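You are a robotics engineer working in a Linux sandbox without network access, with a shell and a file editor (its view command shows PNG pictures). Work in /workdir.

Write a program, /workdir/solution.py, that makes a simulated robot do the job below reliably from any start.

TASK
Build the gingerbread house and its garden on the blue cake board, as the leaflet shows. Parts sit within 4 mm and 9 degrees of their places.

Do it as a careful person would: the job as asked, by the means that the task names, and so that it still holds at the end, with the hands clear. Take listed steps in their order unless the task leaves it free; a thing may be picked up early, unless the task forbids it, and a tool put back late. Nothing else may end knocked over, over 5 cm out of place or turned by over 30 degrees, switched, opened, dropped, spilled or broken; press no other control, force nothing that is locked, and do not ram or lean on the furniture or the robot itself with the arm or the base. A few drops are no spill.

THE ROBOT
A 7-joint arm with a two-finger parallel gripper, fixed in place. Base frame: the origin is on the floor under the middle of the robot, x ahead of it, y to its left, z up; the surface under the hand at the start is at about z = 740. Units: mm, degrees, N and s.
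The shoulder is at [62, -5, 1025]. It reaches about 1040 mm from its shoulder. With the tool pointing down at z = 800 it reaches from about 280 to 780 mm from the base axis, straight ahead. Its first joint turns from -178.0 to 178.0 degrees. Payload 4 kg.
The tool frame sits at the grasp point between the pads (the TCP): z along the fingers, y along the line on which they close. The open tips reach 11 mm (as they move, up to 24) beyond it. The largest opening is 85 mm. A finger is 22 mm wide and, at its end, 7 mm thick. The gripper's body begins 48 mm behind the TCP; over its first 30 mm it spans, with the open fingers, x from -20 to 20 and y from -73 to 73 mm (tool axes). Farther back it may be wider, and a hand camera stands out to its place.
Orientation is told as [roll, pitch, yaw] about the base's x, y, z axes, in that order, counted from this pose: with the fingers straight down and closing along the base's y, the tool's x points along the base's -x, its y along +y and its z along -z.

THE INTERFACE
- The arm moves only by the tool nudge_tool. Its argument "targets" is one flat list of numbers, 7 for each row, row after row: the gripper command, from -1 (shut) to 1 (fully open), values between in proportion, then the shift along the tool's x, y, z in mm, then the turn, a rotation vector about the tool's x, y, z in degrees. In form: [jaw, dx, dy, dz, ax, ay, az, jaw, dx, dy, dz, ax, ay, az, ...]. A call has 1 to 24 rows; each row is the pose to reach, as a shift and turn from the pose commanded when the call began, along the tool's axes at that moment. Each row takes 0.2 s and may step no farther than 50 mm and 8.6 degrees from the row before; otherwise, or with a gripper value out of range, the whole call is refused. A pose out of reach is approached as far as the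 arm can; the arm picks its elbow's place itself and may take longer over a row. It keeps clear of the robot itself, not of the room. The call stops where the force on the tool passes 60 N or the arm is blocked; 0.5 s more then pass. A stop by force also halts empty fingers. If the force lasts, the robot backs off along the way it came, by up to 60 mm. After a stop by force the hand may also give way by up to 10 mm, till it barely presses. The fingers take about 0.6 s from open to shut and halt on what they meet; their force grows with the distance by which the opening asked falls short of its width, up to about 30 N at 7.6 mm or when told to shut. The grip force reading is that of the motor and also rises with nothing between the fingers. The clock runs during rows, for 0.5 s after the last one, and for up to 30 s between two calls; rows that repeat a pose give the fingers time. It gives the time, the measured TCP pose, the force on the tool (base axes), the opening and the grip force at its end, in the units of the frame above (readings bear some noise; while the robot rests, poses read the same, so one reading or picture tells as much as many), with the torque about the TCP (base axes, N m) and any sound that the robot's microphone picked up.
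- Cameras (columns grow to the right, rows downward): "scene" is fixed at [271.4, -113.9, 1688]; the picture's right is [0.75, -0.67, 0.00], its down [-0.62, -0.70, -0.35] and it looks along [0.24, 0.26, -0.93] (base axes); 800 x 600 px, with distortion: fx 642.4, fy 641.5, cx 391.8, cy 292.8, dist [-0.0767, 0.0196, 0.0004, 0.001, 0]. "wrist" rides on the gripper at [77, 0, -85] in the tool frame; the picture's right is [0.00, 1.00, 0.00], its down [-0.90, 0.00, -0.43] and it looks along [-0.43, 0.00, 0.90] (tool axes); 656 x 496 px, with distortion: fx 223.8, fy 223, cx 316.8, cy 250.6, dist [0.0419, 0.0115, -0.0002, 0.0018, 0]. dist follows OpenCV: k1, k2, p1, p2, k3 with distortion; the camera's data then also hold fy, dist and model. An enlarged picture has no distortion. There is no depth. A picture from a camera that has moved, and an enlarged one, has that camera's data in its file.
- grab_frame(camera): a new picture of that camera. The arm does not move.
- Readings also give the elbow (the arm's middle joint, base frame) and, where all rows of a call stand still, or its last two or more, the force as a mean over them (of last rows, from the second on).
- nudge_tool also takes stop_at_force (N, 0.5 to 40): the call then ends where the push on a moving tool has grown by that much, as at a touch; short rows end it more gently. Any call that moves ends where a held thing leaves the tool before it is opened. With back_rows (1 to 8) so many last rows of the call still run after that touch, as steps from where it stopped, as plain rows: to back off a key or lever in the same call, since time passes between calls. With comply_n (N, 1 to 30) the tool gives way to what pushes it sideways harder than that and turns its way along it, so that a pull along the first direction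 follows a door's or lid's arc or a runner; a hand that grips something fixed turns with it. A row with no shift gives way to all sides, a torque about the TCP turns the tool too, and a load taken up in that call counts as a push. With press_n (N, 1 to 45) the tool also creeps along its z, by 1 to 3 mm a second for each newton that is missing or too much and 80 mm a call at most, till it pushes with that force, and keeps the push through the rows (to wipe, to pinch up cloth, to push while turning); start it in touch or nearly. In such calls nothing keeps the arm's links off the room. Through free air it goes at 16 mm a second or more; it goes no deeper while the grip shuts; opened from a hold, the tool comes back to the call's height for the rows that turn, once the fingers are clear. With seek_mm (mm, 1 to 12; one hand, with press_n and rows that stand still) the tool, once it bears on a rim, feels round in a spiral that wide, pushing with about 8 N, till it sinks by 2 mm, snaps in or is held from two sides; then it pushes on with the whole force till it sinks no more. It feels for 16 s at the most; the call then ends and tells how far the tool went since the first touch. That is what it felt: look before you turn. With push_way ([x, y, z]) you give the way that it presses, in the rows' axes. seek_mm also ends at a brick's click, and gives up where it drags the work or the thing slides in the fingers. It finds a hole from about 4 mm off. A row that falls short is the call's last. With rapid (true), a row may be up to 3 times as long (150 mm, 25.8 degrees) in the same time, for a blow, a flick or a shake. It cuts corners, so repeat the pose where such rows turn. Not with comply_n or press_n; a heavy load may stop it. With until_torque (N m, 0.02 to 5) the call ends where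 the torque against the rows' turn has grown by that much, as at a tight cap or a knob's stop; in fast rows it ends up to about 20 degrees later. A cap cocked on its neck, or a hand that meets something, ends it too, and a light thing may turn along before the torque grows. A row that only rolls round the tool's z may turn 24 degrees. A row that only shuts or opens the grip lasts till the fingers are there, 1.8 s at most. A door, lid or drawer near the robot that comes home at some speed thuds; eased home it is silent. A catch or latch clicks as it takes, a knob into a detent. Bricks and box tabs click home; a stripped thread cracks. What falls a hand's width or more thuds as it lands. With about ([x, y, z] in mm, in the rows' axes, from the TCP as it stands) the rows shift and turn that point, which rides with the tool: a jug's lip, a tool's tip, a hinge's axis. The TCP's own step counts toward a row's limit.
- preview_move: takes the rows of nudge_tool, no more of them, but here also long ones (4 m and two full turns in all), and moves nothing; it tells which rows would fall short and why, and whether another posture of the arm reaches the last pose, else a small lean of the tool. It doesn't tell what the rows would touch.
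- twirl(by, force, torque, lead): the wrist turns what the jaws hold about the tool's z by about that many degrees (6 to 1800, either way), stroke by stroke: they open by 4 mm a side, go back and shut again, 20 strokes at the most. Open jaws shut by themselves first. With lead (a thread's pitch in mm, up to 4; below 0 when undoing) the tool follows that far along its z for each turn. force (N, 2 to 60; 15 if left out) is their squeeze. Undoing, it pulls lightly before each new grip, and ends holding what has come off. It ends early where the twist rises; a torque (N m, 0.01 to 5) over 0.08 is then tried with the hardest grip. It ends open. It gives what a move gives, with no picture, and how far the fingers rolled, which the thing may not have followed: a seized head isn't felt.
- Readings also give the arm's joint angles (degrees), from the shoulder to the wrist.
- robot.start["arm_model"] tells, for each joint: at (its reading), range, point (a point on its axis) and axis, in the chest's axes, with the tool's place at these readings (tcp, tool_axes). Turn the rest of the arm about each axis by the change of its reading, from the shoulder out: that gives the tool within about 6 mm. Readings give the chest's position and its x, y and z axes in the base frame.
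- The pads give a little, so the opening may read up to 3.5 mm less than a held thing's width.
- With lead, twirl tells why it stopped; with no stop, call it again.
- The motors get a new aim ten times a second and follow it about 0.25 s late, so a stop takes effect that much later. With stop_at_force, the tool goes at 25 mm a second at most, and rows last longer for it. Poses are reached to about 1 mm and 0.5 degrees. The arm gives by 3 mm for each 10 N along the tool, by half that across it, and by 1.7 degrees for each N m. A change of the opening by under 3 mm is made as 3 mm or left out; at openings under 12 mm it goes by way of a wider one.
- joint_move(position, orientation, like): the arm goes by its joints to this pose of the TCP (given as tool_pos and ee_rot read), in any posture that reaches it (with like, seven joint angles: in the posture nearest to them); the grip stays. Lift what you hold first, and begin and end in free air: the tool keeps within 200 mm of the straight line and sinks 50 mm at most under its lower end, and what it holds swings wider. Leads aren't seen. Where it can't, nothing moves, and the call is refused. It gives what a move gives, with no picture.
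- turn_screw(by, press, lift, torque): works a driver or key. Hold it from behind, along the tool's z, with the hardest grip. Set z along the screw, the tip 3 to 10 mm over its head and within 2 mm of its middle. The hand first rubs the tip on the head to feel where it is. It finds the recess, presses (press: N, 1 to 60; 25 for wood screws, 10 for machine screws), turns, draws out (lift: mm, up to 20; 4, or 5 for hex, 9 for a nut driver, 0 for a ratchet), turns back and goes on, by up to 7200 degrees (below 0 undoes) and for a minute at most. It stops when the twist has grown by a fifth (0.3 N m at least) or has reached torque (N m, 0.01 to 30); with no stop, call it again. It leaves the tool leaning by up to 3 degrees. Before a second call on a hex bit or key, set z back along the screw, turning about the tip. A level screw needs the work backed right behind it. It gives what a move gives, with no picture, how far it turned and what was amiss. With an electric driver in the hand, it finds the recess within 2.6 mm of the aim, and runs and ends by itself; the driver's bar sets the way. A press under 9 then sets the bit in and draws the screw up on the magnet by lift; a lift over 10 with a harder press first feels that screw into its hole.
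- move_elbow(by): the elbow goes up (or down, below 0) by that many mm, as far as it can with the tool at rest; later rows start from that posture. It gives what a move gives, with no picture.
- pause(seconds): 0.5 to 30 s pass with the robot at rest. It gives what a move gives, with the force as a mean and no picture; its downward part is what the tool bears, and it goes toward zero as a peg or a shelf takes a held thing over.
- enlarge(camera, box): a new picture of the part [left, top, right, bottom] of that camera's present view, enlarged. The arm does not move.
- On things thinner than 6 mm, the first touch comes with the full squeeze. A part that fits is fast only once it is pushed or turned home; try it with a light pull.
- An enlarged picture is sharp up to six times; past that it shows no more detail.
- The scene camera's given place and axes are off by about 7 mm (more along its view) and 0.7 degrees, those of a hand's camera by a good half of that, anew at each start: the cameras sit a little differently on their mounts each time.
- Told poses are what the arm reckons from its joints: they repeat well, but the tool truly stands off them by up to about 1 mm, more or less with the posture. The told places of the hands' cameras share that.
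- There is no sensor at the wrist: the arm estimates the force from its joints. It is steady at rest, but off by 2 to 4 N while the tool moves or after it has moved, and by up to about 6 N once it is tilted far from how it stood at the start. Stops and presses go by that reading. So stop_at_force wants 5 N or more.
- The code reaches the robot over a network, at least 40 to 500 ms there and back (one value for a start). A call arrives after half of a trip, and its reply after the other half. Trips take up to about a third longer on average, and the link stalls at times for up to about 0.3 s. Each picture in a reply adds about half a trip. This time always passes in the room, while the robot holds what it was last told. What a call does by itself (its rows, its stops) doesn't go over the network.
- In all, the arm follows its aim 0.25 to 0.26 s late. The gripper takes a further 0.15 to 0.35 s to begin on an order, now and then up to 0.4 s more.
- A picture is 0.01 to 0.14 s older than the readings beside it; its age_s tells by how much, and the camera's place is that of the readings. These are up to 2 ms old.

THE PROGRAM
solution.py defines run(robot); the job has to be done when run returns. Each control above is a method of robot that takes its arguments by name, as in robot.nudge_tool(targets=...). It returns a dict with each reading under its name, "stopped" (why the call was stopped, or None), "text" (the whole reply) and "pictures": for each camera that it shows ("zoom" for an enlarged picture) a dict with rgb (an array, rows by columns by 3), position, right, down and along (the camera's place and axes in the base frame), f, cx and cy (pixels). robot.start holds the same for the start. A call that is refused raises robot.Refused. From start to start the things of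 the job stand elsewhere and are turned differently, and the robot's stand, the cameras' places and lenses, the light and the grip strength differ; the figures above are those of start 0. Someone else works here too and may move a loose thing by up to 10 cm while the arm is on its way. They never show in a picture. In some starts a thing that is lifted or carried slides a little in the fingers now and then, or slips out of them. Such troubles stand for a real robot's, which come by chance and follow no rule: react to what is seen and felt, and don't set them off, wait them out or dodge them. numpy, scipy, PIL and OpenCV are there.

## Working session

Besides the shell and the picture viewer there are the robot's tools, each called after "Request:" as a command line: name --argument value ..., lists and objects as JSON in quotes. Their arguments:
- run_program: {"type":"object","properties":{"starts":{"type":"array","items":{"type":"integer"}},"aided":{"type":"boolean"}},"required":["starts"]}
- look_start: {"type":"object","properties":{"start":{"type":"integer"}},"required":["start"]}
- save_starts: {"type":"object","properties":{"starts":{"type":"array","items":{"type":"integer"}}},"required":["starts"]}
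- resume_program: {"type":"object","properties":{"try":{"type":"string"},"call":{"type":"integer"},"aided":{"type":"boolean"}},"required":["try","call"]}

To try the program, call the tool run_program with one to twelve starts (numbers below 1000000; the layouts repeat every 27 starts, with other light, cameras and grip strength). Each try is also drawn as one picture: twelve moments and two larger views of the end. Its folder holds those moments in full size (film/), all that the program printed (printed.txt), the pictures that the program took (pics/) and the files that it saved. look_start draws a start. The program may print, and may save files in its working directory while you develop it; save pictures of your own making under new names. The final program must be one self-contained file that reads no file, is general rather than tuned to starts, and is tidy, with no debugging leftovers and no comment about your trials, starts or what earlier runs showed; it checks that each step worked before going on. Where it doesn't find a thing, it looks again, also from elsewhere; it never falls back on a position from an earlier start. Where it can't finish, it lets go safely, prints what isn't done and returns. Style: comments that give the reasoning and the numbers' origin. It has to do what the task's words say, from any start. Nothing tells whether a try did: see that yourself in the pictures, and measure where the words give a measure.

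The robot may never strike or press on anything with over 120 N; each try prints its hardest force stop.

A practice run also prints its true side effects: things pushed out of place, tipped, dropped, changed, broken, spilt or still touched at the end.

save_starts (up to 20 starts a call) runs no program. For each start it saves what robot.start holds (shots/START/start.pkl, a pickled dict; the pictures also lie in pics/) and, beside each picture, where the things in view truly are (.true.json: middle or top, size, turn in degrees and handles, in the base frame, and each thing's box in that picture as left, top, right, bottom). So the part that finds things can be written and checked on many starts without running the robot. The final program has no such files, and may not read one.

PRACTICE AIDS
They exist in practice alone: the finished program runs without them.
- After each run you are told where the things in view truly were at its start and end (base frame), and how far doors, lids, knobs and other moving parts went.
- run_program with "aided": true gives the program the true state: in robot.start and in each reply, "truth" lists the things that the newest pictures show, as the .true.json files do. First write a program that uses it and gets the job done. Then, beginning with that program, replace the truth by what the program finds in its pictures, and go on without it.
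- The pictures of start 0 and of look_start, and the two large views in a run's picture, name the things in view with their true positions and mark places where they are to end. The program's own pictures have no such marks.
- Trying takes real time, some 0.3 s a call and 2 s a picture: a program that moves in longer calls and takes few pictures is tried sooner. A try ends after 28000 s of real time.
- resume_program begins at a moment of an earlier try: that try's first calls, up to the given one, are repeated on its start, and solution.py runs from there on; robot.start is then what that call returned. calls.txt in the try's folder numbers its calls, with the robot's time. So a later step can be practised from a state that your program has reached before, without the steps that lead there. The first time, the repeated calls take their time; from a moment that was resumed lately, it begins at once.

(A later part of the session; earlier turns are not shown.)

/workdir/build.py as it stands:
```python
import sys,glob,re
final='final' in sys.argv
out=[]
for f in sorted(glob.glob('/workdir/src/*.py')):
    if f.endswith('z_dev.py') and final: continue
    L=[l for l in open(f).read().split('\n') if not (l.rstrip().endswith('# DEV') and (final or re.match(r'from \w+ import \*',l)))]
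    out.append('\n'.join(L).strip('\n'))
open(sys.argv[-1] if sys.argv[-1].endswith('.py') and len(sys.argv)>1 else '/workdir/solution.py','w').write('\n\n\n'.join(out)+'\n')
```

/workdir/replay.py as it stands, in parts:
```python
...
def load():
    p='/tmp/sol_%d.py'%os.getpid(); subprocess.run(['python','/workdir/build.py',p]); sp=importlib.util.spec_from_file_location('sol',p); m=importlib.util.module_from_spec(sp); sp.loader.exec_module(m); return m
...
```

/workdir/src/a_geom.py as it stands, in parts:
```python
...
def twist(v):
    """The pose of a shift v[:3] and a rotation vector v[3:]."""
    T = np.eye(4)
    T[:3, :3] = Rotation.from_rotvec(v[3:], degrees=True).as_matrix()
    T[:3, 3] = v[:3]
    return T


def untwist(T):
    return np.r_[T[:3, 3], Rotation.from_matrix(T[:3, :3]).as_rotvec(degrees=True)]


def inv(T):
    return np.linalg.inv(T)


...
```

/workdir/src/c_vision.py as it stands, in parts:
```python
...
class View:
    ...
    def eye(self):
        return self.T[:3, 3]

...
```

Request:
run_program --starts '[16,19]'

```text
start 16: the program ran to its end; ended at 741 s after 412 calls; force stops 0; side effects: tree top broken; figure broken; wall broken; fence broken; wall broken; fence broken; picture: runs/020_start16/film.png
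truly, at the start (base frame, mm): blue cake board middle [537.0, 121.0, 754.0], turned -88.0 degrees; gingerbread window gable middle [603.0, 338.0, 803.0], turned -90.0 degrees; gingerbread door gable middle [648.0, 338.0, 803.0], turned -90.0 degrees; gingerbread side piece middle [378.0, 338.0, 781.0], turned -90.0 degrees; gingerbread side piece middle [423.0, 338.0, 781.0], turned -90.0 degrees; gingerbread roof piece middle [496.0, -112.0, 762.0], turned 1.0 degrees; gingerbread roof piece middle [588.0, -111.0, 762.0], turned 1.0 degrees; gingerbread chimney middle [666.0, -109.0, 768.0], turned -89.0 degrees; forked tree half middle [513.0, 338.0, 783.0], turned -90.0 degrees; pointed tree half middle [558.0, 338.0, 793.0], turned -90.0 degrees; gingerbread figure middle [468.0, 338.0, 783.0], turned -90.0 degrees; red lollipop middle [666.0, -157.0, 784.0], turned -89.0 degrees; yellow lollipop middle [667.0, -64.0, 784.0], turned -89.0 degrees; gingerbread fence middle [391.0, -114.0, 766.0], turned -89.0 degrees; gingerbread fence middle [433.0, -113.0, 766.0], turned -89.0 degrees; peg block middle [380.0, -280.0, 760.0], turned -90.0 degrees
truly, at the end (base frame, mm): blue cake board middle [537.0, 121.0, 754.0], turned -88.0 degrees; gingerbread window gable middle [603.0, 338.0, 803.0], turned -90.0 degrees; gingerbread door gable middle [648.0, 338.0, 803.0], turned -90.0 degrees; gingerbread side piece middle [-8853.0, -7996.0, -59969.0], turned -90.0 degrees; gingerbread side piece middle [-11853.0, -7995.0, -59969.0], turned -90.0 degrees; gingerbread roof piece middle [496.0, -112.0, 762.0], turned 3.0 degrees; gingerbread roof piece middle [588.0, -110.0, 762.0], turned 1.0 degrees; gingerbread chimney middle [668.0, -109.0, 768.0], turned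 -89.0 degrees; forked tree half middle [513.0, 338.0, 783.0], turned -90.0 degrees; pointed tree half middle [558.0, 338.0, 793.0], turned -91.0 degrees; gingerbread figure middle [-6853.0, -7997.0, -59967.0], turned -91.0 degrees; red lollipop middle [665.0, -158.0, 784.0], turned -88.0 degrees; yellow lollipop middle [668.0, -65.0, 784.0], turned -88.0 degrees; gingerbread fence middle [392.0, -114.0, 766.0], turned -89.0 degrees; gingerbread fence middle [433.0, -113.0, 766.0], turned -89.0 degrees; flat holder middle [531.0, -112.0, 752.0], turned -89.0 degrees
left side  rows 1 from 6 reads 6.8 end 1.45 0.0 1.2 2.6 2.8 3.3 2.8 2.9 3.2 3.6 0.0 crash
right side rows 4 from 6 reads 6.8 end 1.45 0.1 2.9 2.8 3.1 3.0 3.5 3.6 3.2 3.1 0.0 crash
figure rows 1 from 11 reads 6.8 end 1.15 2.7 3.0 2.2 2.6 2.8 3.0 2.9 28.2 crash
forked tre rows 4 from 11 reads 6.8 end 1.15 0.7 3.0 2.7 2.6 2.5 3.0 2.5 23.9 None
pointed tr rows 1 from 6 reads 7.3 end 1.45 0.7 2.0 2.3 2.7 2.8 3.2 2.8 3.0 3.1 23.2 crash
left fence rows 4 from 6 reads 6.8 end 1.45 2.0 3.4 3.4 3.2 3.2 2.9 3.2 2.8 3.1 23.6 crash
right fenc rows 1 from 11 reads 6.8 end 1.45 1.9 2.8 2.9 3.4 3.3 3.0 3.3 3.1 3.0 24.3 crash
left roof rows 4 from 11 reads 17.6 end 2.95 0.5 1.5 0.1 0.1 2.2 2.8 2.6 2.7 2.9 3.2 5.3 6.0 6.6 7.3 7.8 6.1 7.5 7.3 7.4 10.2 None
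right roof rows 1 from 6 reads 17.6 end 2.95 0.0 0.1 0.0 1.8 0.3 1.7 2.8 3.2 2.6 10.5 10.8 5.4 6.9 7.1 7.1 5.5 7.8 7.0 9.5 7.7 None
chimney rows 4 from 6 reads 21.9 end 2.95 0.3 0.1 0.2 2.4 2.5 2.7 2.9 2.8 2.9 5.7 5.1 7.2 5.8 5.5 7.7 8.2 7.9 10.9 11.0 10.9 None

start 19: the program ran to its end; ended at 679 s after 488 calls; force stops 0; side effects: tree low broken; tree top broken; figure broken; wall broken; fence broken; wall broken; picture: runs/020_start19/film.png
truly, at the start (base frame, mm): blue cake board middle [461.0, 259.0, 754.0], turned 97.0 degrees; gingerbread window gable middle [619.0, 498.0, 803.0], turned -90.0 degrees; gingerbread door gable middle [664.0, 498.0, 803.0], turned -90.0 degrees; gingerbread side piece middle [394.0, 498.0, 781.0], turned -90.0 degrees; gingerbread side piece middle [439.0, 498.0, 781.0], turned -90.0 degrees; gingerbread roof piece middle [478.0, 32.0, 762.0], turned 0.0 degrees; gingerbread roof piece middle [570.0, 32.0, 762.0], turned 0.0 degrees; gingerbread chimney middle [648.0, 32.0, 768.0], turned -90.0 degrees; forked tree half middle [529.0, 498.0, 783.0], turned -90.0 degrees; pointed tree half middle [574.0, 498.0, 793.0], turned -90.0 degrees; gingerbread figure middle [484.0, 498.0, 783.0], turned -90.0 degrees; red lollipop middle [647.0, -16.0, 784.0], turned -90.0 degrees; yellow lollipop middle [650.0, 77.0, 784.0], turned -90.0 degrees; gingerbread fence middle [373.0, 32.0, 766.0], turned -90.0 degrees; gingerbread fence middle [415.0, 32.0, 766.0], turned -90.0 degrees; peg block middle [380.0, -130.0, 760.0], turned -90.0 degrees
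truly, at the end (base frame, mm): blue cake board middle [461.0, 259.0, 754.0], turned 97.0 degrees; gingerbread window gable middle [619.0, 498.0, 803.0], turned -90.0 degrees; gingerbread door gable middle [664.0, 498.0, 803.0], turned -90.0 degrees; gingerbread side piece middle [-8853.0, -7846.0, -59969.0], turned -90.0 degrees; gingerbread side piece middle [-11853.0, -7845.0, -59969.0], turned -90.0 degrees; gingerbread roof piece middle [478.0, 31.0, 762.0], turned 0.0 degrees; gingerbread roof piece middle [570.0, 31.0, 762.0], turned 0.0 degrees; gingerbread chimney middle [648.0, 32.0, 768.0], turned -90.0 degrees; forked tree half middle [530.0, 498.0, 783.0], turned -90.0 degrees; pointed tree half middle [574.0, 498.0, 793.0], turned -90.0 degrees; gingerbread figure middle [-6853.0, -7847.0, -59967.0], turned -91.0 degrees; red lollipop middle [646.0, -17.0, 784.0], turned -89.0 degrees; yellow lollipop middle [650.0, 76.0, 784.0], turned -89.0 degrees; gingerbread fence middle [373.0, 32.0, 766.0], turned -90.0 degrees; gingerbread fence middle [415.0, 32.0, 766.0], turned -90.0 degrees; flat holder middle [513.0, 32.0, 752.0], turned -90.0 degrees
left side  rows 1 from 6 reads 3.1 end 2.95 3.1 3.6 0.1 0.0 2.2 3.5 4.2 4.8 3.9 4.7 4.6 4.8 4.6 4.8 0.1 0.2 0.1 0.0 0.1 0.0 None
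right side rows 4 from 6 reads 6.7 end 2.05 2.2 0.0 0.0 0.1 2.4 3.9 4.0 4.3 4.2 4.5 4.4 4.7 4.7 0.0 crash
figure rows 1 from 11 reads 6.7 end 1.75 0.0 3.7 3.5 4.3 4.3 4.0 4.0 4.0 3.6 3.6 3.9 19.9 crash
forked tre rows 4 from 11 reads 6.7 end 1.75 0.0 0.0 0.0 2.5 3.7 4.1 3.8 4.2 4.3 3.8 3.5 31.5 crash
pointed tr rows 1 from 6 reads 6.7 end 2.20 1.8 3.6 0.0 0.0 2.3 3.9 4.1 4.5 4.5 4.7 5.0 4.4 4.8 4.7 32.2 crash
left fence rows 4 from 6 reads 6.7 end 2.05 2.6 0.1 0.1 1.4 3.0 3.9 4.6 4.3 4.7 4.8 5.0 4.7 4.3 31.1 crash
right fenc rows 1 from 11 reads 6.7 end 2.20 3.2 0.0 0.0 1.2 3.5 4.2 4.1 4.5 4.7 4.5 4.2 4.6 4.5 4.3 31.9 crash
left roof rows 4 from 11 reads 17.6 end 2.95 0.0 0.0 1.9 1.1 2.7 3.4 3.4 3.4 3.8 2.8 4.0 3.7 4.8 4.9 6.2 7.2 6.8 7.5 7.1 7.5 None
right roof rows 1 from 6 reads 17.6 end 2.95 0.1 0.1 0.9 0.6 2.5 0.9 2.6 3.5 3.1 4.1 3.6 3.9 3.4 6.4 6.7 6.8 6.7 7.2 7.0 6.8 None
chimney rows 4 from 6 reads 22.1 end 2.95 0.4 0.1 0.1 3.1 0.4 2.7 3.8 3.2 3.6 3.1 3.8 6.1 7.3 7.2 6.9 6.8 6.8 7.2 7.0 11.1 None
```

```bash
cd /workdir; python - <<'EOF'
from replay import *
m=load(); np.set_printoptions(suppress=True,linewidth=200,precision=2)
for d in ('020_start16','020_start19'):
    rec=json.load(open(f'runs/{d}/rec.txt'))
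    cmd=np.eye(4); L=[]
    for v,n,T,q in rec:
        cmd=cmd@m.twist(np.array(v,float)); L.append((cmd.copy(),np.array(T),np.array(v),n,q))
    # base = mean of T@inv(cmd)
    B0=L[0][1]; e=np.array([m.untwist(m.inv(B0@c)@T) for c,T,*_ in L]); e-=e.mean(0)
    print(d,L[0][4])
    for i,size in enumerate((0,0.3,0.6,1.2,5,20)):
        s=slice(1+16*i,17+16*i); v=np.array([l[2] for l in L[s]]); de=e[s]-e[s.start-1:s.stop-1]
        print(size,'mean',e[s].mean(0),'sd',e[s].std(0),'1row',e[s][:8].std(0)[:3],'3row',e[s][8:].std(0)[:3],'gain',np.round(1+np.sum(de[:,:3]*v[:,:3])/max(1e-9,np.sum(v[:,:3]**2)),2),np.round(1+np.sum(de[:,3:]*v[:,3:])/max(1e-9,np.sum(v[:,3:]**2)),2))
    print(np.c_[np.array([l[2] for l in L[33:41]]),e[33:41]])
EOF
```

```text
020_start16 [-1.8, 50.1, 20.6, 58.6, -16.8, 74.3, -68.7]
0 mean [-0.08  0.11 -0.07 -0.01  0.02  0.06] sd [0.02 0.   0.04 0.   0.   0.  ] 1row [0.   0.   0.03] 3row [0.03 0.   0.04] gain 1.0 1.0
0.3 mean [-0.08  0.05 -0.12  0.02  0.03  0.05] sd [0.13 0.12 0.11 0.05 0.03 0.05] 1row [0.15 0.1  0.11] 3row [0.1  0.13 0.09] gain 0.01 -0.0
0.6 mean [ 0.07 -0.07  0.11  0.01  0.01  0.01] sd [0.26 0.3  0.27 0.11 0.08 0.08] 1row [0.2  0.29 0.27] 3row [0.3  0.2  0.21] gain 0.69 0.0
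1.2 mean [ 0.23 -0.04  0.1  -0.01 -0.04  0.01] sd [0.36 0.2  0.22 0.13 0.16 0.17] 1row [0.38 0.24 0.21] 3row [0.34 0.1  0.22] gain 1.08 0.73
5 mean [-0.09  0.03 -0.02  0.01 -0.   -0.03] sd [0.28 0.28 0.33 0.12 0.07 0.14] 1row [0.33 0.32 0.33] 3row [0.2  0.22 0.33] gain 0.97 0.93
20 mean [-0.05 -0.09  0.01 -0.02 -0.01 -0.09] sd [0.32 0.34 0.33 0.13 0.11 0.11] 1row [0.24 0.35 0.33] 3row [0.36 0.33 0.31] gain 1.0 0.94
[[ 0.07 -0.24 -0.55 -0.19  0.07  0.13 -0.14  0.35  0.5   0.18 -0.05 -0.08]
 [-0.07  0.24  0.55  0.19 -0.07 -0.13 -0.07  0.11 -0.05 -0.01  0.02  0.06]
 [-0.07 -0.46  0.38 -0.19 -0.11  0.09 -0.    0.57 -0.42  0.19  0.13 -0.04]
 [ 0.07  0.46 -0.37  0.19  0.11 -0.09 -0.07  0.11 -0.15 -0.01  0.02  0.06]
 [-0.57  0.1  -0.15  0.11 -0.08  0.2   0.5   0.01  0.1  -0.11  0.09 -0.15]
 [ 0.57 -0.1   0.15 -0.11  0.08 -0.2  -0.07  0.11 -0.05 -0.01  0.02  0.06]
 [ 0.24 -0.26  0.49  0.11  0.13  0.17  0.01 -0.13  0.26 -0.11 -0.11 -0.12]
 [-0.24  0.26 -0.49 -0.11 -0.13 -0.17 -0.16 -0.49 -0.25 -0.01  0.02  0.06]]
020_start19 [-7.0, 47.6, -21.9, 65.5, 17.5, 70.6, 75.4]
0 mean [-0.04 -0.05  0.09  0.06 -0.04  0.02] sd [0. 0. 0. 0. 0. 0.] 1row [0. 0. 0.] 3row [0. 0. 0.] gain 1.0 1.0
0.3 mean [-0.04 -0.1   0.04  0.09 -0.03  0.01] sd [0.13 0.12 0.09 0.05 0.03 0.05] 1row [0.15 0.11 0.08] 3row [0.1  0.13 0.09] gain 0.0 0.0
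0.6 mean [ 0.13  0.16  0.22  0.06 -0.01 -0.03] sd [0.27 0.22 0.29 0.11 0.12 0.08] 1row [0.28 0.17 0.28] 3row [0.23 0.25 0.26] gain 0.58 0.18
1.2 mean [ 0.12  0.07  0.02 -0.05 -0.01  0.01] sd [0.27 0.22 0.21 0.13 0.12 0.08] 1row [0.23 0.25 0.14] 3row [0.19 0.19 0.26] gain 0.83 0.8
5 mean [-0.07  0.05 -0.29 -0.12  0.07 -0.02] sd [0.26 0.28 0.2  0.13 0.11 0.13] 1row [0.26 0.3  0.25] 3row [0.25 0.24 0.14] gain 1.0 0.96
20 mean [-0.1  -0.12 -0.1  -0.04  0.02  0.  ] sd [0.28 0.27 0.31 0.15 0.15 0.14] 1row [0.28 0.24 0.37] 3row [0.27 0.28 0.24] gain 0.99 0.9
[[ 0.07 -0.24 -0.55 -0.19  0.07  0.13 -0.42  0.09 -0.26 -0.05  0.3  -0.11]
 [-0.07  0.24  0.55  0.19 -0.07 -0.13 -0.04  0.06  0.39  0.06  0.06  0.02]
 [-0.07 -0.46  0.38 -0.19 -0.11  0.09  0.13  0.52  0.22  0.25  0.07 -0.07]
 [ 0.07  0.46 -0.37  0.19  0.11 -0.09  0.06  0.06  0.49  0.06 -0.04  0.02]
 [-0.57  0.1  -0.15  0.11 -0.08  0.2   0.64 -0.04  0.64 -0.05  0.04 -0.18]
 [ 0.57 -0.1   0.15 -0.11  0.08 -0.2   0.06  0.06  0.49  0.06 -0.04  0.02]
 [ 0.24 -0.26  0.49  0.11  0.13  0.17 -0.17  0.32  0.   -0.05 -0.16 -0.15]
 [-0.24  0.26 -0.49 -0.11 -0.13 -0.17  0.06  0.06  0.49  0.06 -0.04  0.02]]
```

```bash
cd /workdir && ls && wc -l src/*.py && cat src/a_geom.py src/b_models.py
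```

```text
bak
build.py
dev
dump.py
mosaic.py
pics
replay.py
runs
shots
solution.py
src
start0
  317 src/a_geom.py
  136 src/b_models.py
  367 src/c_vision.py
  180 src/d_arm.py
  136 src/e_parts.py
  156 src/f_bench.py
  230 src/g_finder.py
  113 src/h_planner.py
  102 src/i_builder.py
   45 src/z_dev.py
 1782 total
import collections
import contextlib
import copy
import itertools
from functools import lru_cache

import cv2
import numpy as np
from scipy.spatial.transform import Rotation

# ------------------------------------------------------------------ poses
# A pose is a 4 x 4 matrix; lengths are in mm and angles in degrees.

X, Y, Z = np.eye(3)


def pose(at=(0, 0, 0), x=0, y=0, z=0):
    """The pose at a point, turned about z, then its own y, then its own x."""
    T = np.eye(4)
    T[:3, :3] = Rotation.from_euler("ZYX", [z, y, x], degrees=True).as_matrix()
    T[:3, 3] = at
    return T


def twist(v):
    """The pose of a shift v[:3] and a rotation vector v[3:]."""
    T = np.eye(4)
    T[:3, :3] = Rotation.from_rotvec(v[3:], degrees=True).as_matrix()
    T[:3, 3] = v[:3]
    return T


def untwist(T):
    return np.r_[T[:3, 3], Rotation.from_matrix(T[:3, :3]).as_rotvec(degrees=True)]


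def inv(T):
    return np.linalg.inv(T)


def apply(T, points):
    """Points carried by one pose, or by each of a stack of poses."""
    moved = np.asarray(points, float) @ np.swapaxes(T[..., :3, :3], -1, -2)
    return moved + (T[:3, 3] if T.ndim == 2 else T[..., None, :3, 3])


def shifted(T, by):
    T = T.copy()
    T[..., :3, 3] += by
    return T


def unit(v):
    return v / np.linalg.norm(v, axis=-1, keepdims=True).clip(1e-9)


def angle(a, b):
    return np.degrees(np.arccos(np.clip(np.sum(unit(a) * unit(b), -1), -1, 1)))


def apart(A, B):
    """The distance and the turn between two poses."""
    v = untwist(inv(A) @ B)
    return np.linalg.norm(v[:3]), np.linalg.norm(v[3:])


def heading(T):
    return np.degrees(np.arctan2(T[1, 0], T[0, 0]))


def between(A, B, share):
    """The pose so far along the straight line and the shortest turn from A to B."""
    return A @ twist(untwist(inv(A) @ B) * share)


# ------------------------------------------------------------------ solids

class Shape:
    """An outline in x-z, drawn out to y = +-half, or spun round z if half is None.

    It gives signed distances (for clearance and for what hides what) and the
    edges that a camera would see (for fitting to pictures).
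    """

    def __init__(self, outline, half, colour, at=None):
        P = np.array(outline, float)
        if np.sum(P[:, 0] * np.roll(P[:, 1], -1) - P[:, 1] * np.roll(P[:, 0], -1)) < 0:
            P = P[::-1]
        self.outline, self.half, self.colour = P, half, colour
        self.T = np.eye(4) if at is None else at
        self.back = inv(self.T)
        (x0, z0), (x1, z1) = P.min(0), P.max(0)
        self.low = np.array([-x1, -x1, z0] if half is None else [x0, -half, z0])
        self.high = np.array([x1, x1 if half is None else half, z1])
        self.corners = apply(self.T, list(itertools.product(*zip(self.low, self.high))))
        self.sides = np.roll(P, -1, 0) - P
        self.normals = unit(self.sides[:, ::-1] * [1, -1])
        self.cell = max(0.2, np.ptp(P, axis=0).max() / 500)
        self._field = None
        self._sample_edges(max(1.5, np.ptp(P, axis=0).max() / 70))

    def moved(self, T):
        other = copy.copy(self)
        other.T, other.back, other.corners = T @ self.T, inv(T @ self.T), apply(T, self.corners)
        return other

    def _sample_edges(self, step):
        P, N = self.outline, self.normals
        counts = np.maximum(1, np.round(np.linalg.norm(self.sides, axis=1) / step)).astype(int)
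        side = np.repeat(np.arange(len(P)), counts)
        share = np.concatenate([(np.arange(n) + 0.5) / n for n in counts])
        self.rim, self.rim_normals = P[side] + self.sides[side] * share[:, None], N[side]
        sharp = np.sum(N * np.roll(N, 1, 0), 1) < 0.9

        def lift(v, y=0.0):
            return np.c_[v[:, 0], np.full(len(v), y), v[:, 1]]

        # Each entry: points, tangents, the normals of the two faces that meet
        # there, and whether they meet sharply enough to show as a crease.
        edges = []
        if self.half is None:
            for i in np.flatnonzero(sharp & (P[:, 0] > 0.5)):
                n = max(12, int(2 * np.pi * P[i, 0] / step))
                R = Rotation.from_euler("z", np.arange(n)[:, None] * 2 * np.pi / n)
                p, a, b = lift(np.array([P[i], N[i - 1], N[i]]))
                edges.append((R.apply(p), R.apply(Y), R.apply(a), R.apply(b), np.ones(n, bool)))
        else:
            n = len(side)
            for s in (-1, 1):
                edges.append((lift(self.rim, s * self.half), lift(unit(self.sides[side])),
                              lift(N[side]), np.tile(s * Y, (n, 1)), np.ones(n, bool)))
            n = max(2, int(2 * self.half / step))
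            for y in ((np.arange(n) + 0.5) / n * 2 - 1) * (self.half - 0.5):
                edges.append((lift(P, y), np.tile(Y, (len(P), 1)), lift(np.roll(N, 1, 0)), lift(N), sharp))
        self.edges = [np.concatenate(c) for c in zip(*edges)]

    def _flat_distance(self, u):
        """Signed distance to the outline, from a raster with a 3 mm margin."""
        origin = self.outline.min(0) - 3
        if self._field is None:
            outline = self.outline
            if self.half is None:
                outline = np.where((outline[:, :1] < 0.01) & (X[:2] > 0), -10.0, outline)
            w, h = ((np.ptp(self.outline, axis=0) + 6) / self.cell).astype(int) + 1
            mask = np.zeros((h, w), np.uint8)
            cv2.fillPoly(mask, [np.round((outline - origin) / self.cell * 16).astype(np.int32)], 1, shift=4)
            outside, inside = (cv2.distanceTransform(m, cv2.DIST_L2, 5) for m in (1 - mask, mask))
            self._field = (outside - np.maximum(inside - 1, 0)) * self.cell
        g = (u - origin) / self.cell
        k = np.clip(np.round(g), 0, np.array(self._field.shape[::-1]) - 1).astype(int)
        beyond = np.maximum(np.linalg.norm(g - k, axis=-1) - 1, 0) * self.cell
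        return self._field[k[..., 1], k[..., 0]] + beyond

    def local_distance(self, p):
        if self.half is None:
            return self._flat_distance(np.stack([np.hypot(p[..., 0], p[..., 1]), p[..., 2]], -1))
        a, b = self._flat_distance(p[..., ::2]), np.abs(p[..., 1]) - self.half
        return np.where((a > 0) & (b > 0), np.hypot(a, b), np.maximum(a, b))

    def hides(self, points, eye, depth):
        """Whether the line from each point to the eye goes over depth into the shape."""
        p = apply(self.back, points)
        d = apply(self.back, eye) - p
        length = np.linalg.norm(d, axis=1)
        d = d / length[:, None] + 1e-9
        grow = max(0.0, -depth)
        a, b = (self.low - grow - p) / d, (self.high + grow - p) / d
        near, far = np.minimum(a, b).max(1).clip(0.5), np.minimum(np.maximum(a, b).min(1), length)
        hidden = far > near
        i = np.flatnonzero(hidden)
        if len(i):
            n = int(np.clip((far - near)[i].max() / 1.5, 6, 40))
            s = near[i, None] + (far - near)[i, None] * (np.arange(n) + 0.5) / n
            hidden[i] = self.local_distance(p[i, None] + s[..., None] * d[i, None]).min(1) < -depth
        return hidden

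    def contour(self, eye):
        """Edge points facing the eye, their outward normals across the line of
        sight, and which of them lie on the silhouette; all in the body's frame."""
        e = apply(self.back, eye)
        p, m, rim = self._straight_edges(e)
        if self.half is None:
            q, n = self._round_edges(e)
            p, m, rim = np.r_[p, q], np.r_[m, n], np.r_[rim, np.ones(len(q), bool)]
        return apply(self.T, p), m @ self.T[:3, :3].T, rim

    def _straight_edges(self, e):
        if not self.edges:
            return np.zeros((0, 3)), np.zeros((0, 3)), np.zeros(0, bool)
        p, t, a, b, sharp = self.edges
        ray = unit(e - p)
        fa, fb = np.sum(a * ray, 1), np.sum(b * ray, 1)
        rim = fa * fb < 0
        m = np.cross(t, ray)
        # A crease beside a face seen at a grazing angle can't be told from the
        # silhouette next to it, and an edge seen end on has no direction.
        keep = (rim | (sharp & (np.minimum(fa, fb) > 0.12))) & (np.linalg.norm(m, axis=1) > 0.2)
        m = unit(m) * np.where(np.sum(m * (a + b), 1) < 0, -1, 1)[:, None]
        return p[keep], m[keep], rim[keep]

    def _round_edges(self, e):
        (r, z), (nr, nz) = self.rim.T, self.rim_normals.T
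        c = (nr * r - nz * (e[2] - z)) / (nr * np.hypot(e[0], e[1]) + 1e-9)
        ok = (np.abs(c) < 1) & (r > 0.3)
        turn = np.arctan2(e[1], e[0]) + np.r_[np.arccos(c[ok]), -np.arccos(c[ok])]
        r, z, nr, nz = (np.tile(v[ok], 2) for v in (r, z, nr, nz))
        return (np.c_[r * np.cos(turn), r * np.sin(turn), z],
                np.c_[nr * np.cos(turn), nr * np.sin(turn), nz])

    def facets(self):
        """Flat polygons that together cover the shape from any side, in the body's frame."""
        if self.half is None:
            rings = [[(r * c, r * s, z) for r, z in self.outline] for c, s in arc((0, 0), 1, 0, 180, 8)]
            return [apply(self.T, ring + [(-x, -y, z) for x, y, z in ring[::-1]]) for ring in rings]
        a, b = (apply(self.T, np.insert(self.outline, 1, y, 1)) for y in (-self.half, self.half))
        return [a, b, *np.stack([a, np.roll(a, 1, 0), np.roll(b, 1, 0), b], 1)]

    def skin(self, step):
        """Points all over the surface, about step apart, in the body's frame."""
        rim = np.concatenate([p + np.arange(0, 1, 1 / np.ceil(np.linalg.norm(d) / step + 1e-9))[:, None] * d
                              for p, d in zip(self.outline, self.sides)])
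        rim = rim[np.sort(np.unique(np.round(rim / step * 2), axis=0, return_index=True)[1])]
        if self.half is None:
            points = [(r * np.cos(a), r * np.sin(a), z) for r, z in rim
                      for a in np.linspace(0, 2 * np.pi, int(2 * np.pi * r / step) + 3, endpoint=False)]
        else:
            ys = np.linspace(-self.half, self.half, int(2 * self.half / step) + 2)
            grid = np.mgrid[self.low[0] + step / 2:self.high[0]:step, self.low[2] + step / 2:self.high[2]:step]
            grid = grid.reshape(2, -1).T
            face = grid[self._flat_distance(grid) < -step / 3]
            points = [(x, y, z) for x, z in rim for y in ys] + [(x, y, z) for x, z in face for y in ys[[0, -1]]]
        return apply(self.T, points)


class Ball(Shape):
    def __init__(self, radius, colour, at=None):
        super().__init__(arc((0, 0), radius, -90, 90, 16), None, colour, at)
        self.radius, self.edges = radius, []

    def _round_edges(self, e):
        way, lean = unit(e), self.radius / np.linalg.norm(e)
        u = unit(np.cross(way, [0.3, 0.5, 0.8]))
        a = np.linspace(0, 2 * np.pi, 48, endpoint=False)[:, None]
        n = lean * way + np.sqrt(1 - lean ** 2) * (np.cos(a) * u + np.sin(a) * np.cross(way, u))
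        return self.radius * n, n


def arc(centre, radius, start, end, n):
    a = np.radians(np.linspace(start, end, n + 1))
    return list(np.array(centre) + radius * np.c_[np.cos(a), np.sin(a)])


def mirrored(right):
    """A whole outline from its right half, given from the bottom to the top."""
    return [tuple(p) for p in right] + [(-x, z) for x, z in right[::-1] if x > 1e-6]


def block(x0, x1, y0, y1, z0, z1, colour):
    return Shape([(x0, z0), (x1, z0), (x1, z1), (x0, z1)], (y1 - y0) / 2, colour, pose((0, (y0 + y1) / 2, 0)))


class Solid:
    """A rigid set of shapes."""

    def __init__(self, shapes):
        self.shapes = shapes
        corners = np.concatenate([s.corners for s in shapes])
        self.low, self.high = corners.min(0), corners.max(0)
        self.middle = (self.low + self.high) / 2
        self.radius = np.linalg.norm(self.high - self.middle)

    def distance(self, points, cap):
        """Signed distance of points in the solid's frame, or cap where it is more."""
        d = np.full(points.shape[:-1], float(cap))
        near = np.all((points > self.low - cap) & (points < self.high + cap), -1)
        if near.any():
            p = points[near]
            best = np.full(len(p), float(cap))
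            for s in self.shapes:
                i = np.all((p > s.corners.min(0) - cap) & (p < s.corners.max(0) + cap), 1)
                if i.any():
                    best[i] = np.minimum(best[i], s.local_distance(apply(s.back, p[i])))
            d[near] = best
        return d

    def hides(self, points, eye, depth):
        way = unit(eye - points)
        along = np.sum((self.middle - points) * way, 1).clip(0)
        miss = np.linalg.norm(points + way * along[:, None] - self.middle, axis=1)
        i = np.flatnonzero(miss < self.radius + max(0, -depth))
        hidden = np.zeros(len(points), bool)
        for s in self.shapes if len(i) else []:
            hidden[i] |= s.hides(points[i], eye, depth)
        return hidden

    @lru_cache(maxsize=None)
    def skin(self, step):
        """Surface points and their colours."""
        sets = [s.skin(step) for s in self.shapes]
        points = np.concatenate(sets)
        colours = np.concatenate([np.full(len(p), s.colour) for p, s in zip(sets, self.shapes)])
        outer = self.distance(points, 1) > -0.8
        return points[outer], colours[outer]

    @lru_cache(maxsize=None)
    def patches(self, count):
        """So many points spread evenly over the surface, with their normals and colours."""
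        points, colours = self.skin(max(1.0, self.radius / 40))
        chosen = np.random.default_rng(0).permutation(len(points))[:count]
        points = points[chosen]
        slope = [self.distance(points + 0.6 * way, 3) - self.distance(points - 0.6 * way, 3) for way in (X, Y, Z)]
        return points, unit(np.transpose(slope)), colours[chosen]


def joined(things):
    """One solid made of several (solid, pose) pairs."""
    return Solid([s.moved(T) for solid, T in things for s in solid.shapes])
from a_geom import *  # DEV

# ------------------------------------------------------------------ the hand

PAD = 7.0          # a finger's thickness at its end
LINK = 57.1        # the length of the links on which a finger swings


def tip(opening):
    """How far the finger tips reach past the TCP: 11 mm when open, 24 when shut."""
    return 0.94 * np.sqrt(LINK ** 2 - (opening / 2 - 5.2) ** 2) - 29.6


def link(a, b, radius):
    """The outline of a bar with round ends."""
    way = np.degrees(np.arctan2(b[1] - a[1], b[0] - a[0]))
    return arc(a, radius, way + 90, way + 270, 4) + arc(b, radius, way - 90, way + 90, 4)


@lru_cache(maxsize=None)
def fingers(opening):
    """Both fingers with their four-bar linkages, in the tool frame."""
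    y, z = opening / 2, tip(opening)
    swing = 33.4 - np.degrees(np.arcsin((y - 5.2) / LINK))
    knee = arc((30.6, -83.1), 31.8, swing, swing, 1)[0]
    pad = [(-11, z - 37.5), (11, z - 37.5), *arc((7, z - 4), 4, 0, 90, 3), *arc((-7, z - 4), 4, 90, 180, 3)]
    back = [(y + 5, z - 5), (y + 13, z - 5), (y + 15, z - 36), (y + 27, z - 45), (y + 25, z - 56), (y + 5, z - 46)]
    bars = ((back, 7.5), (link((y + 7.8, z - 44.4), (12.7, -76.6), 6.5), 18.5),
            (link((y + 25.7, z - 50.9), knee, 6.5), 13.5), (link(knee, (30.6, -83.1), 8), 13.5))
    shapes = []
    for side in (-1, 1):
        shapes.append(Shape(pad, PAD / 2, None, pose((0, side * (y + PAD / 2), 0))))
        shapes += [Shape(outline, half, None, pose(z=90 * side)) for outline, half in bars]
    return Solid(shapes)


# The gripper's base, the wrist, the hand camera and the module behind it.
WRIST = Solid([
    Shape([(0, -66), (20, -66), (39, -80), (39, -145), (48, -150), (48, -330), (0, -330)], None, None),
    block(35, 103, -20, 20, -125, -76, None),
    block(35, 80, -48, 48, -175, -140, None),
])
WRIST_LENGTH = 310     # from the TCP to the middle of the wrist


@lru_cache(maxsize=None)
def hand_points(opening):
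    return np.r_[fingers(opening).skin(5)[0], WRIST.skin(12)[0]]


# ------------------------------------------------------------------ the kit
# Sizes are those of the kit's parts. A plate's frame is at the middle of its foot,
# with z up and y through its thickness.

THICK = 7.0
TABLE_TOP = 740.0


def plate(right, colour="ginger"):
    return Solid([Shape(mirrored(right), THICK / 2, colour)])


def rails(at, half, colour):
    """Two chamfered rails that leave 0.6 mm on each side of a plate."""
    profile = [(4.1, 0), (7.65, 0), (7.65, 9.5), (5.55, 9.5), (4.1, 7.7)]
    return [Shape(profile, half, colour, at @ pose(z=turn)) for turn in (90, -90)]


def stops(at, x):
    """The two blocks that close a slot's ends."""
    profile = [(x, 0), (x + 2.4, 0), (x + 2.4, 7.2), (x + 1.9, 7.7), (x + 0.5, 7.7), (x, 7.2)]
    return [Shape(profile, 7.6, "white", at @ pose(z=turn)) for turn in (0, 180)]


def socket(at, colour):
    return [Shape([(2.8, 0), (7.9, 0), (6.55, 14.8), (4.0, 14.8), (2.8, 11)], None, colour, at)]


# Places on the board: its frame is at the middle of its top, y from the garden to the house.
HOUSE = pose((0, 52.6, 0))
FRONT, BACK = (HOUSE @ pose((0, y, 0)) for y in (-39.4, 39.4))
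WALLS = [HOUSE @ pose((x, 0, 0), z=90) for x in (-44.5, 44.5)]
TREE = pose((-89.1, -32.4, 0))
FIGURE_SLOT = pose((83.0, -30.4, 0))
FENCE_SLOTS = [pose((x, -99.1, 0)) for x in (-72.9, 72.9)]
SOCKETS = [pose((x, -58.7, 0)) for x in (-24.3, 24.3)]

BOARD_THICK = 13.2
BOARD_TOP = TABLE_TOP + BOARD_THICK
BOARD = Solid([block(-130, 130, -117.5, 117.5, -BOARD_THICK, 0, "blue")] + sum(
    [rails(at, 33.3, "white") + stops(at, 53.1) for at in (FRONT, BACK)]
    + [rails(at, 25, "white") for at in WALLS]
    + [rails(TREE @ pose((x, 0, 0)), 10.5, "white") for x in (-18.8, 18.8)] + [stops(TREE, 30.6)]
    + [rails(FIGURE_SLOT, 19, "white") + stops(FIGURE_SLOT, 20.5)]
    + [rails(at, 32.3, "white") + stops(at, 33.6) for at in FENCE_SLOTS]
    + [socket(at, "white") for at in SOCKETS], []))

# The two holders: frames at the middle of their tops, x along their length.
HOLDER_THICK = 10.0
HOLDER_SLAB = block(-162.5, 162.5, -67.5, 67.5, -HOLDER_THICK, 0, "wood")
SLOTS = [pose((45 * k, 0, 0), z=90) for k in range(-3, 4)]
FENCE_RESTS = [pose((x, 0, 0), z=90) for x in (-140, -98)]
ROOF_RESTS = [pose((x, 0, 0)) for x in (-35, 57)]
STICK_RESTS = [pose((135, y, 0)) for y in (-46, 46)]
SLOTTED = Solid([HOLDER_SLAB] + sum([rails(at, 32, "wood") for at in SLOTS], []))
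FLAT = Solid([HOLDER_SLAB] + sum([rails(at, 30, "wood") for at in FENCE_RESTS]
                                 + [socket(at, "wood") for at in STICK_RESTS], []))

# The leaflet is an A3 card that leans back by 27 degrees; its frame is at the middle
# of its lower edge, y away from the reader.
CARD = Shape([(-210, 0), (210, 0), (210, 297), (-210, 297)], 0.5, "white", pose(x=-27))
LEAFLET = Solid([CARD])
LEAFLET_ROOM = Solid([Shape([(-3, 0), (195, 0), (140, 272), (130, 272)], 218, None, pose(z=90))])

GABLE = [(50.1, 0), (50.1, 48.4), (59.3, 55.0), (66.5, 64.3), (62.9, 66.9), (57.3, 61.2), (0, 106)]
TIERS = [(29.1, 0), (29.1, 11.8), (19.9, 28.4), (24.3, 28.4), (15.3, 47.6), (18.6, 47.6)]
PITCH = 38.0       # of the gables' slopes
STICK = 56.5       # from the middle of a lollipop's head to the end of its stick

WINDOW = plate(GABLE)
DOOR = plate(arc((0, 34.2), 13.1, 90, 0, 6) + [(13.1, 0)] + GABLE)
SIDE = plate([(34.5, 0), (34.5, 62)])
FORKED = plate(TIERS + [(9.8, 66), (6.1, 66), (4.25, 62), (4.25, 34.5), (0, 34.5)], "green")
POINTED = plate([(0, 35.7), (4.25, 35.7), (4.25, 4), (6.1, 0)] + TIERS + [(0.3, 86)], "green")
FIGURE = plate([(0, 19), (5, 0), (18.9, 0), (18.9, 11), (11.1, 29), (11.1, 36.3)] + arc((20.3, 41.2), 4.8, -90, 90, 6)
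               + [(5, 47.5)] + arc((0, 56.8), 10.6, -50, 90, 8))
FENCE = plate([(32.1, 0), (32.1, 26.4), (24.1, 33.2), (16, 26.4), (8, 33.2), (0, 26.4)])
ROOF = Solid([block(-34.6, 34.6, -54, 54, 0, THICK, "ginger"),
              Shape([(0, 7), (8.9, 7), (8.7, 19), (7.4, 22.5), (4.5, 25.3), (0, 25.3)], None, "red")])
CHIMNEY = Solid([Shape(mirrored([(0, 12.3), (15.9, 0), (15.9, 33.3)]), 10.9, "ginger"),
                 block(-16.2, 16.2, -11.2, 11.2, 33.3, 36.5, "white")])


def lollipop(colour):
    """Its frame is at the middle of the head, with the stick along -z."""
    return Solid([Ball(11, colour), Shape([(0, -STICK), (2, -STICK), (2, -10), (0, -10)], None, "white")])
```

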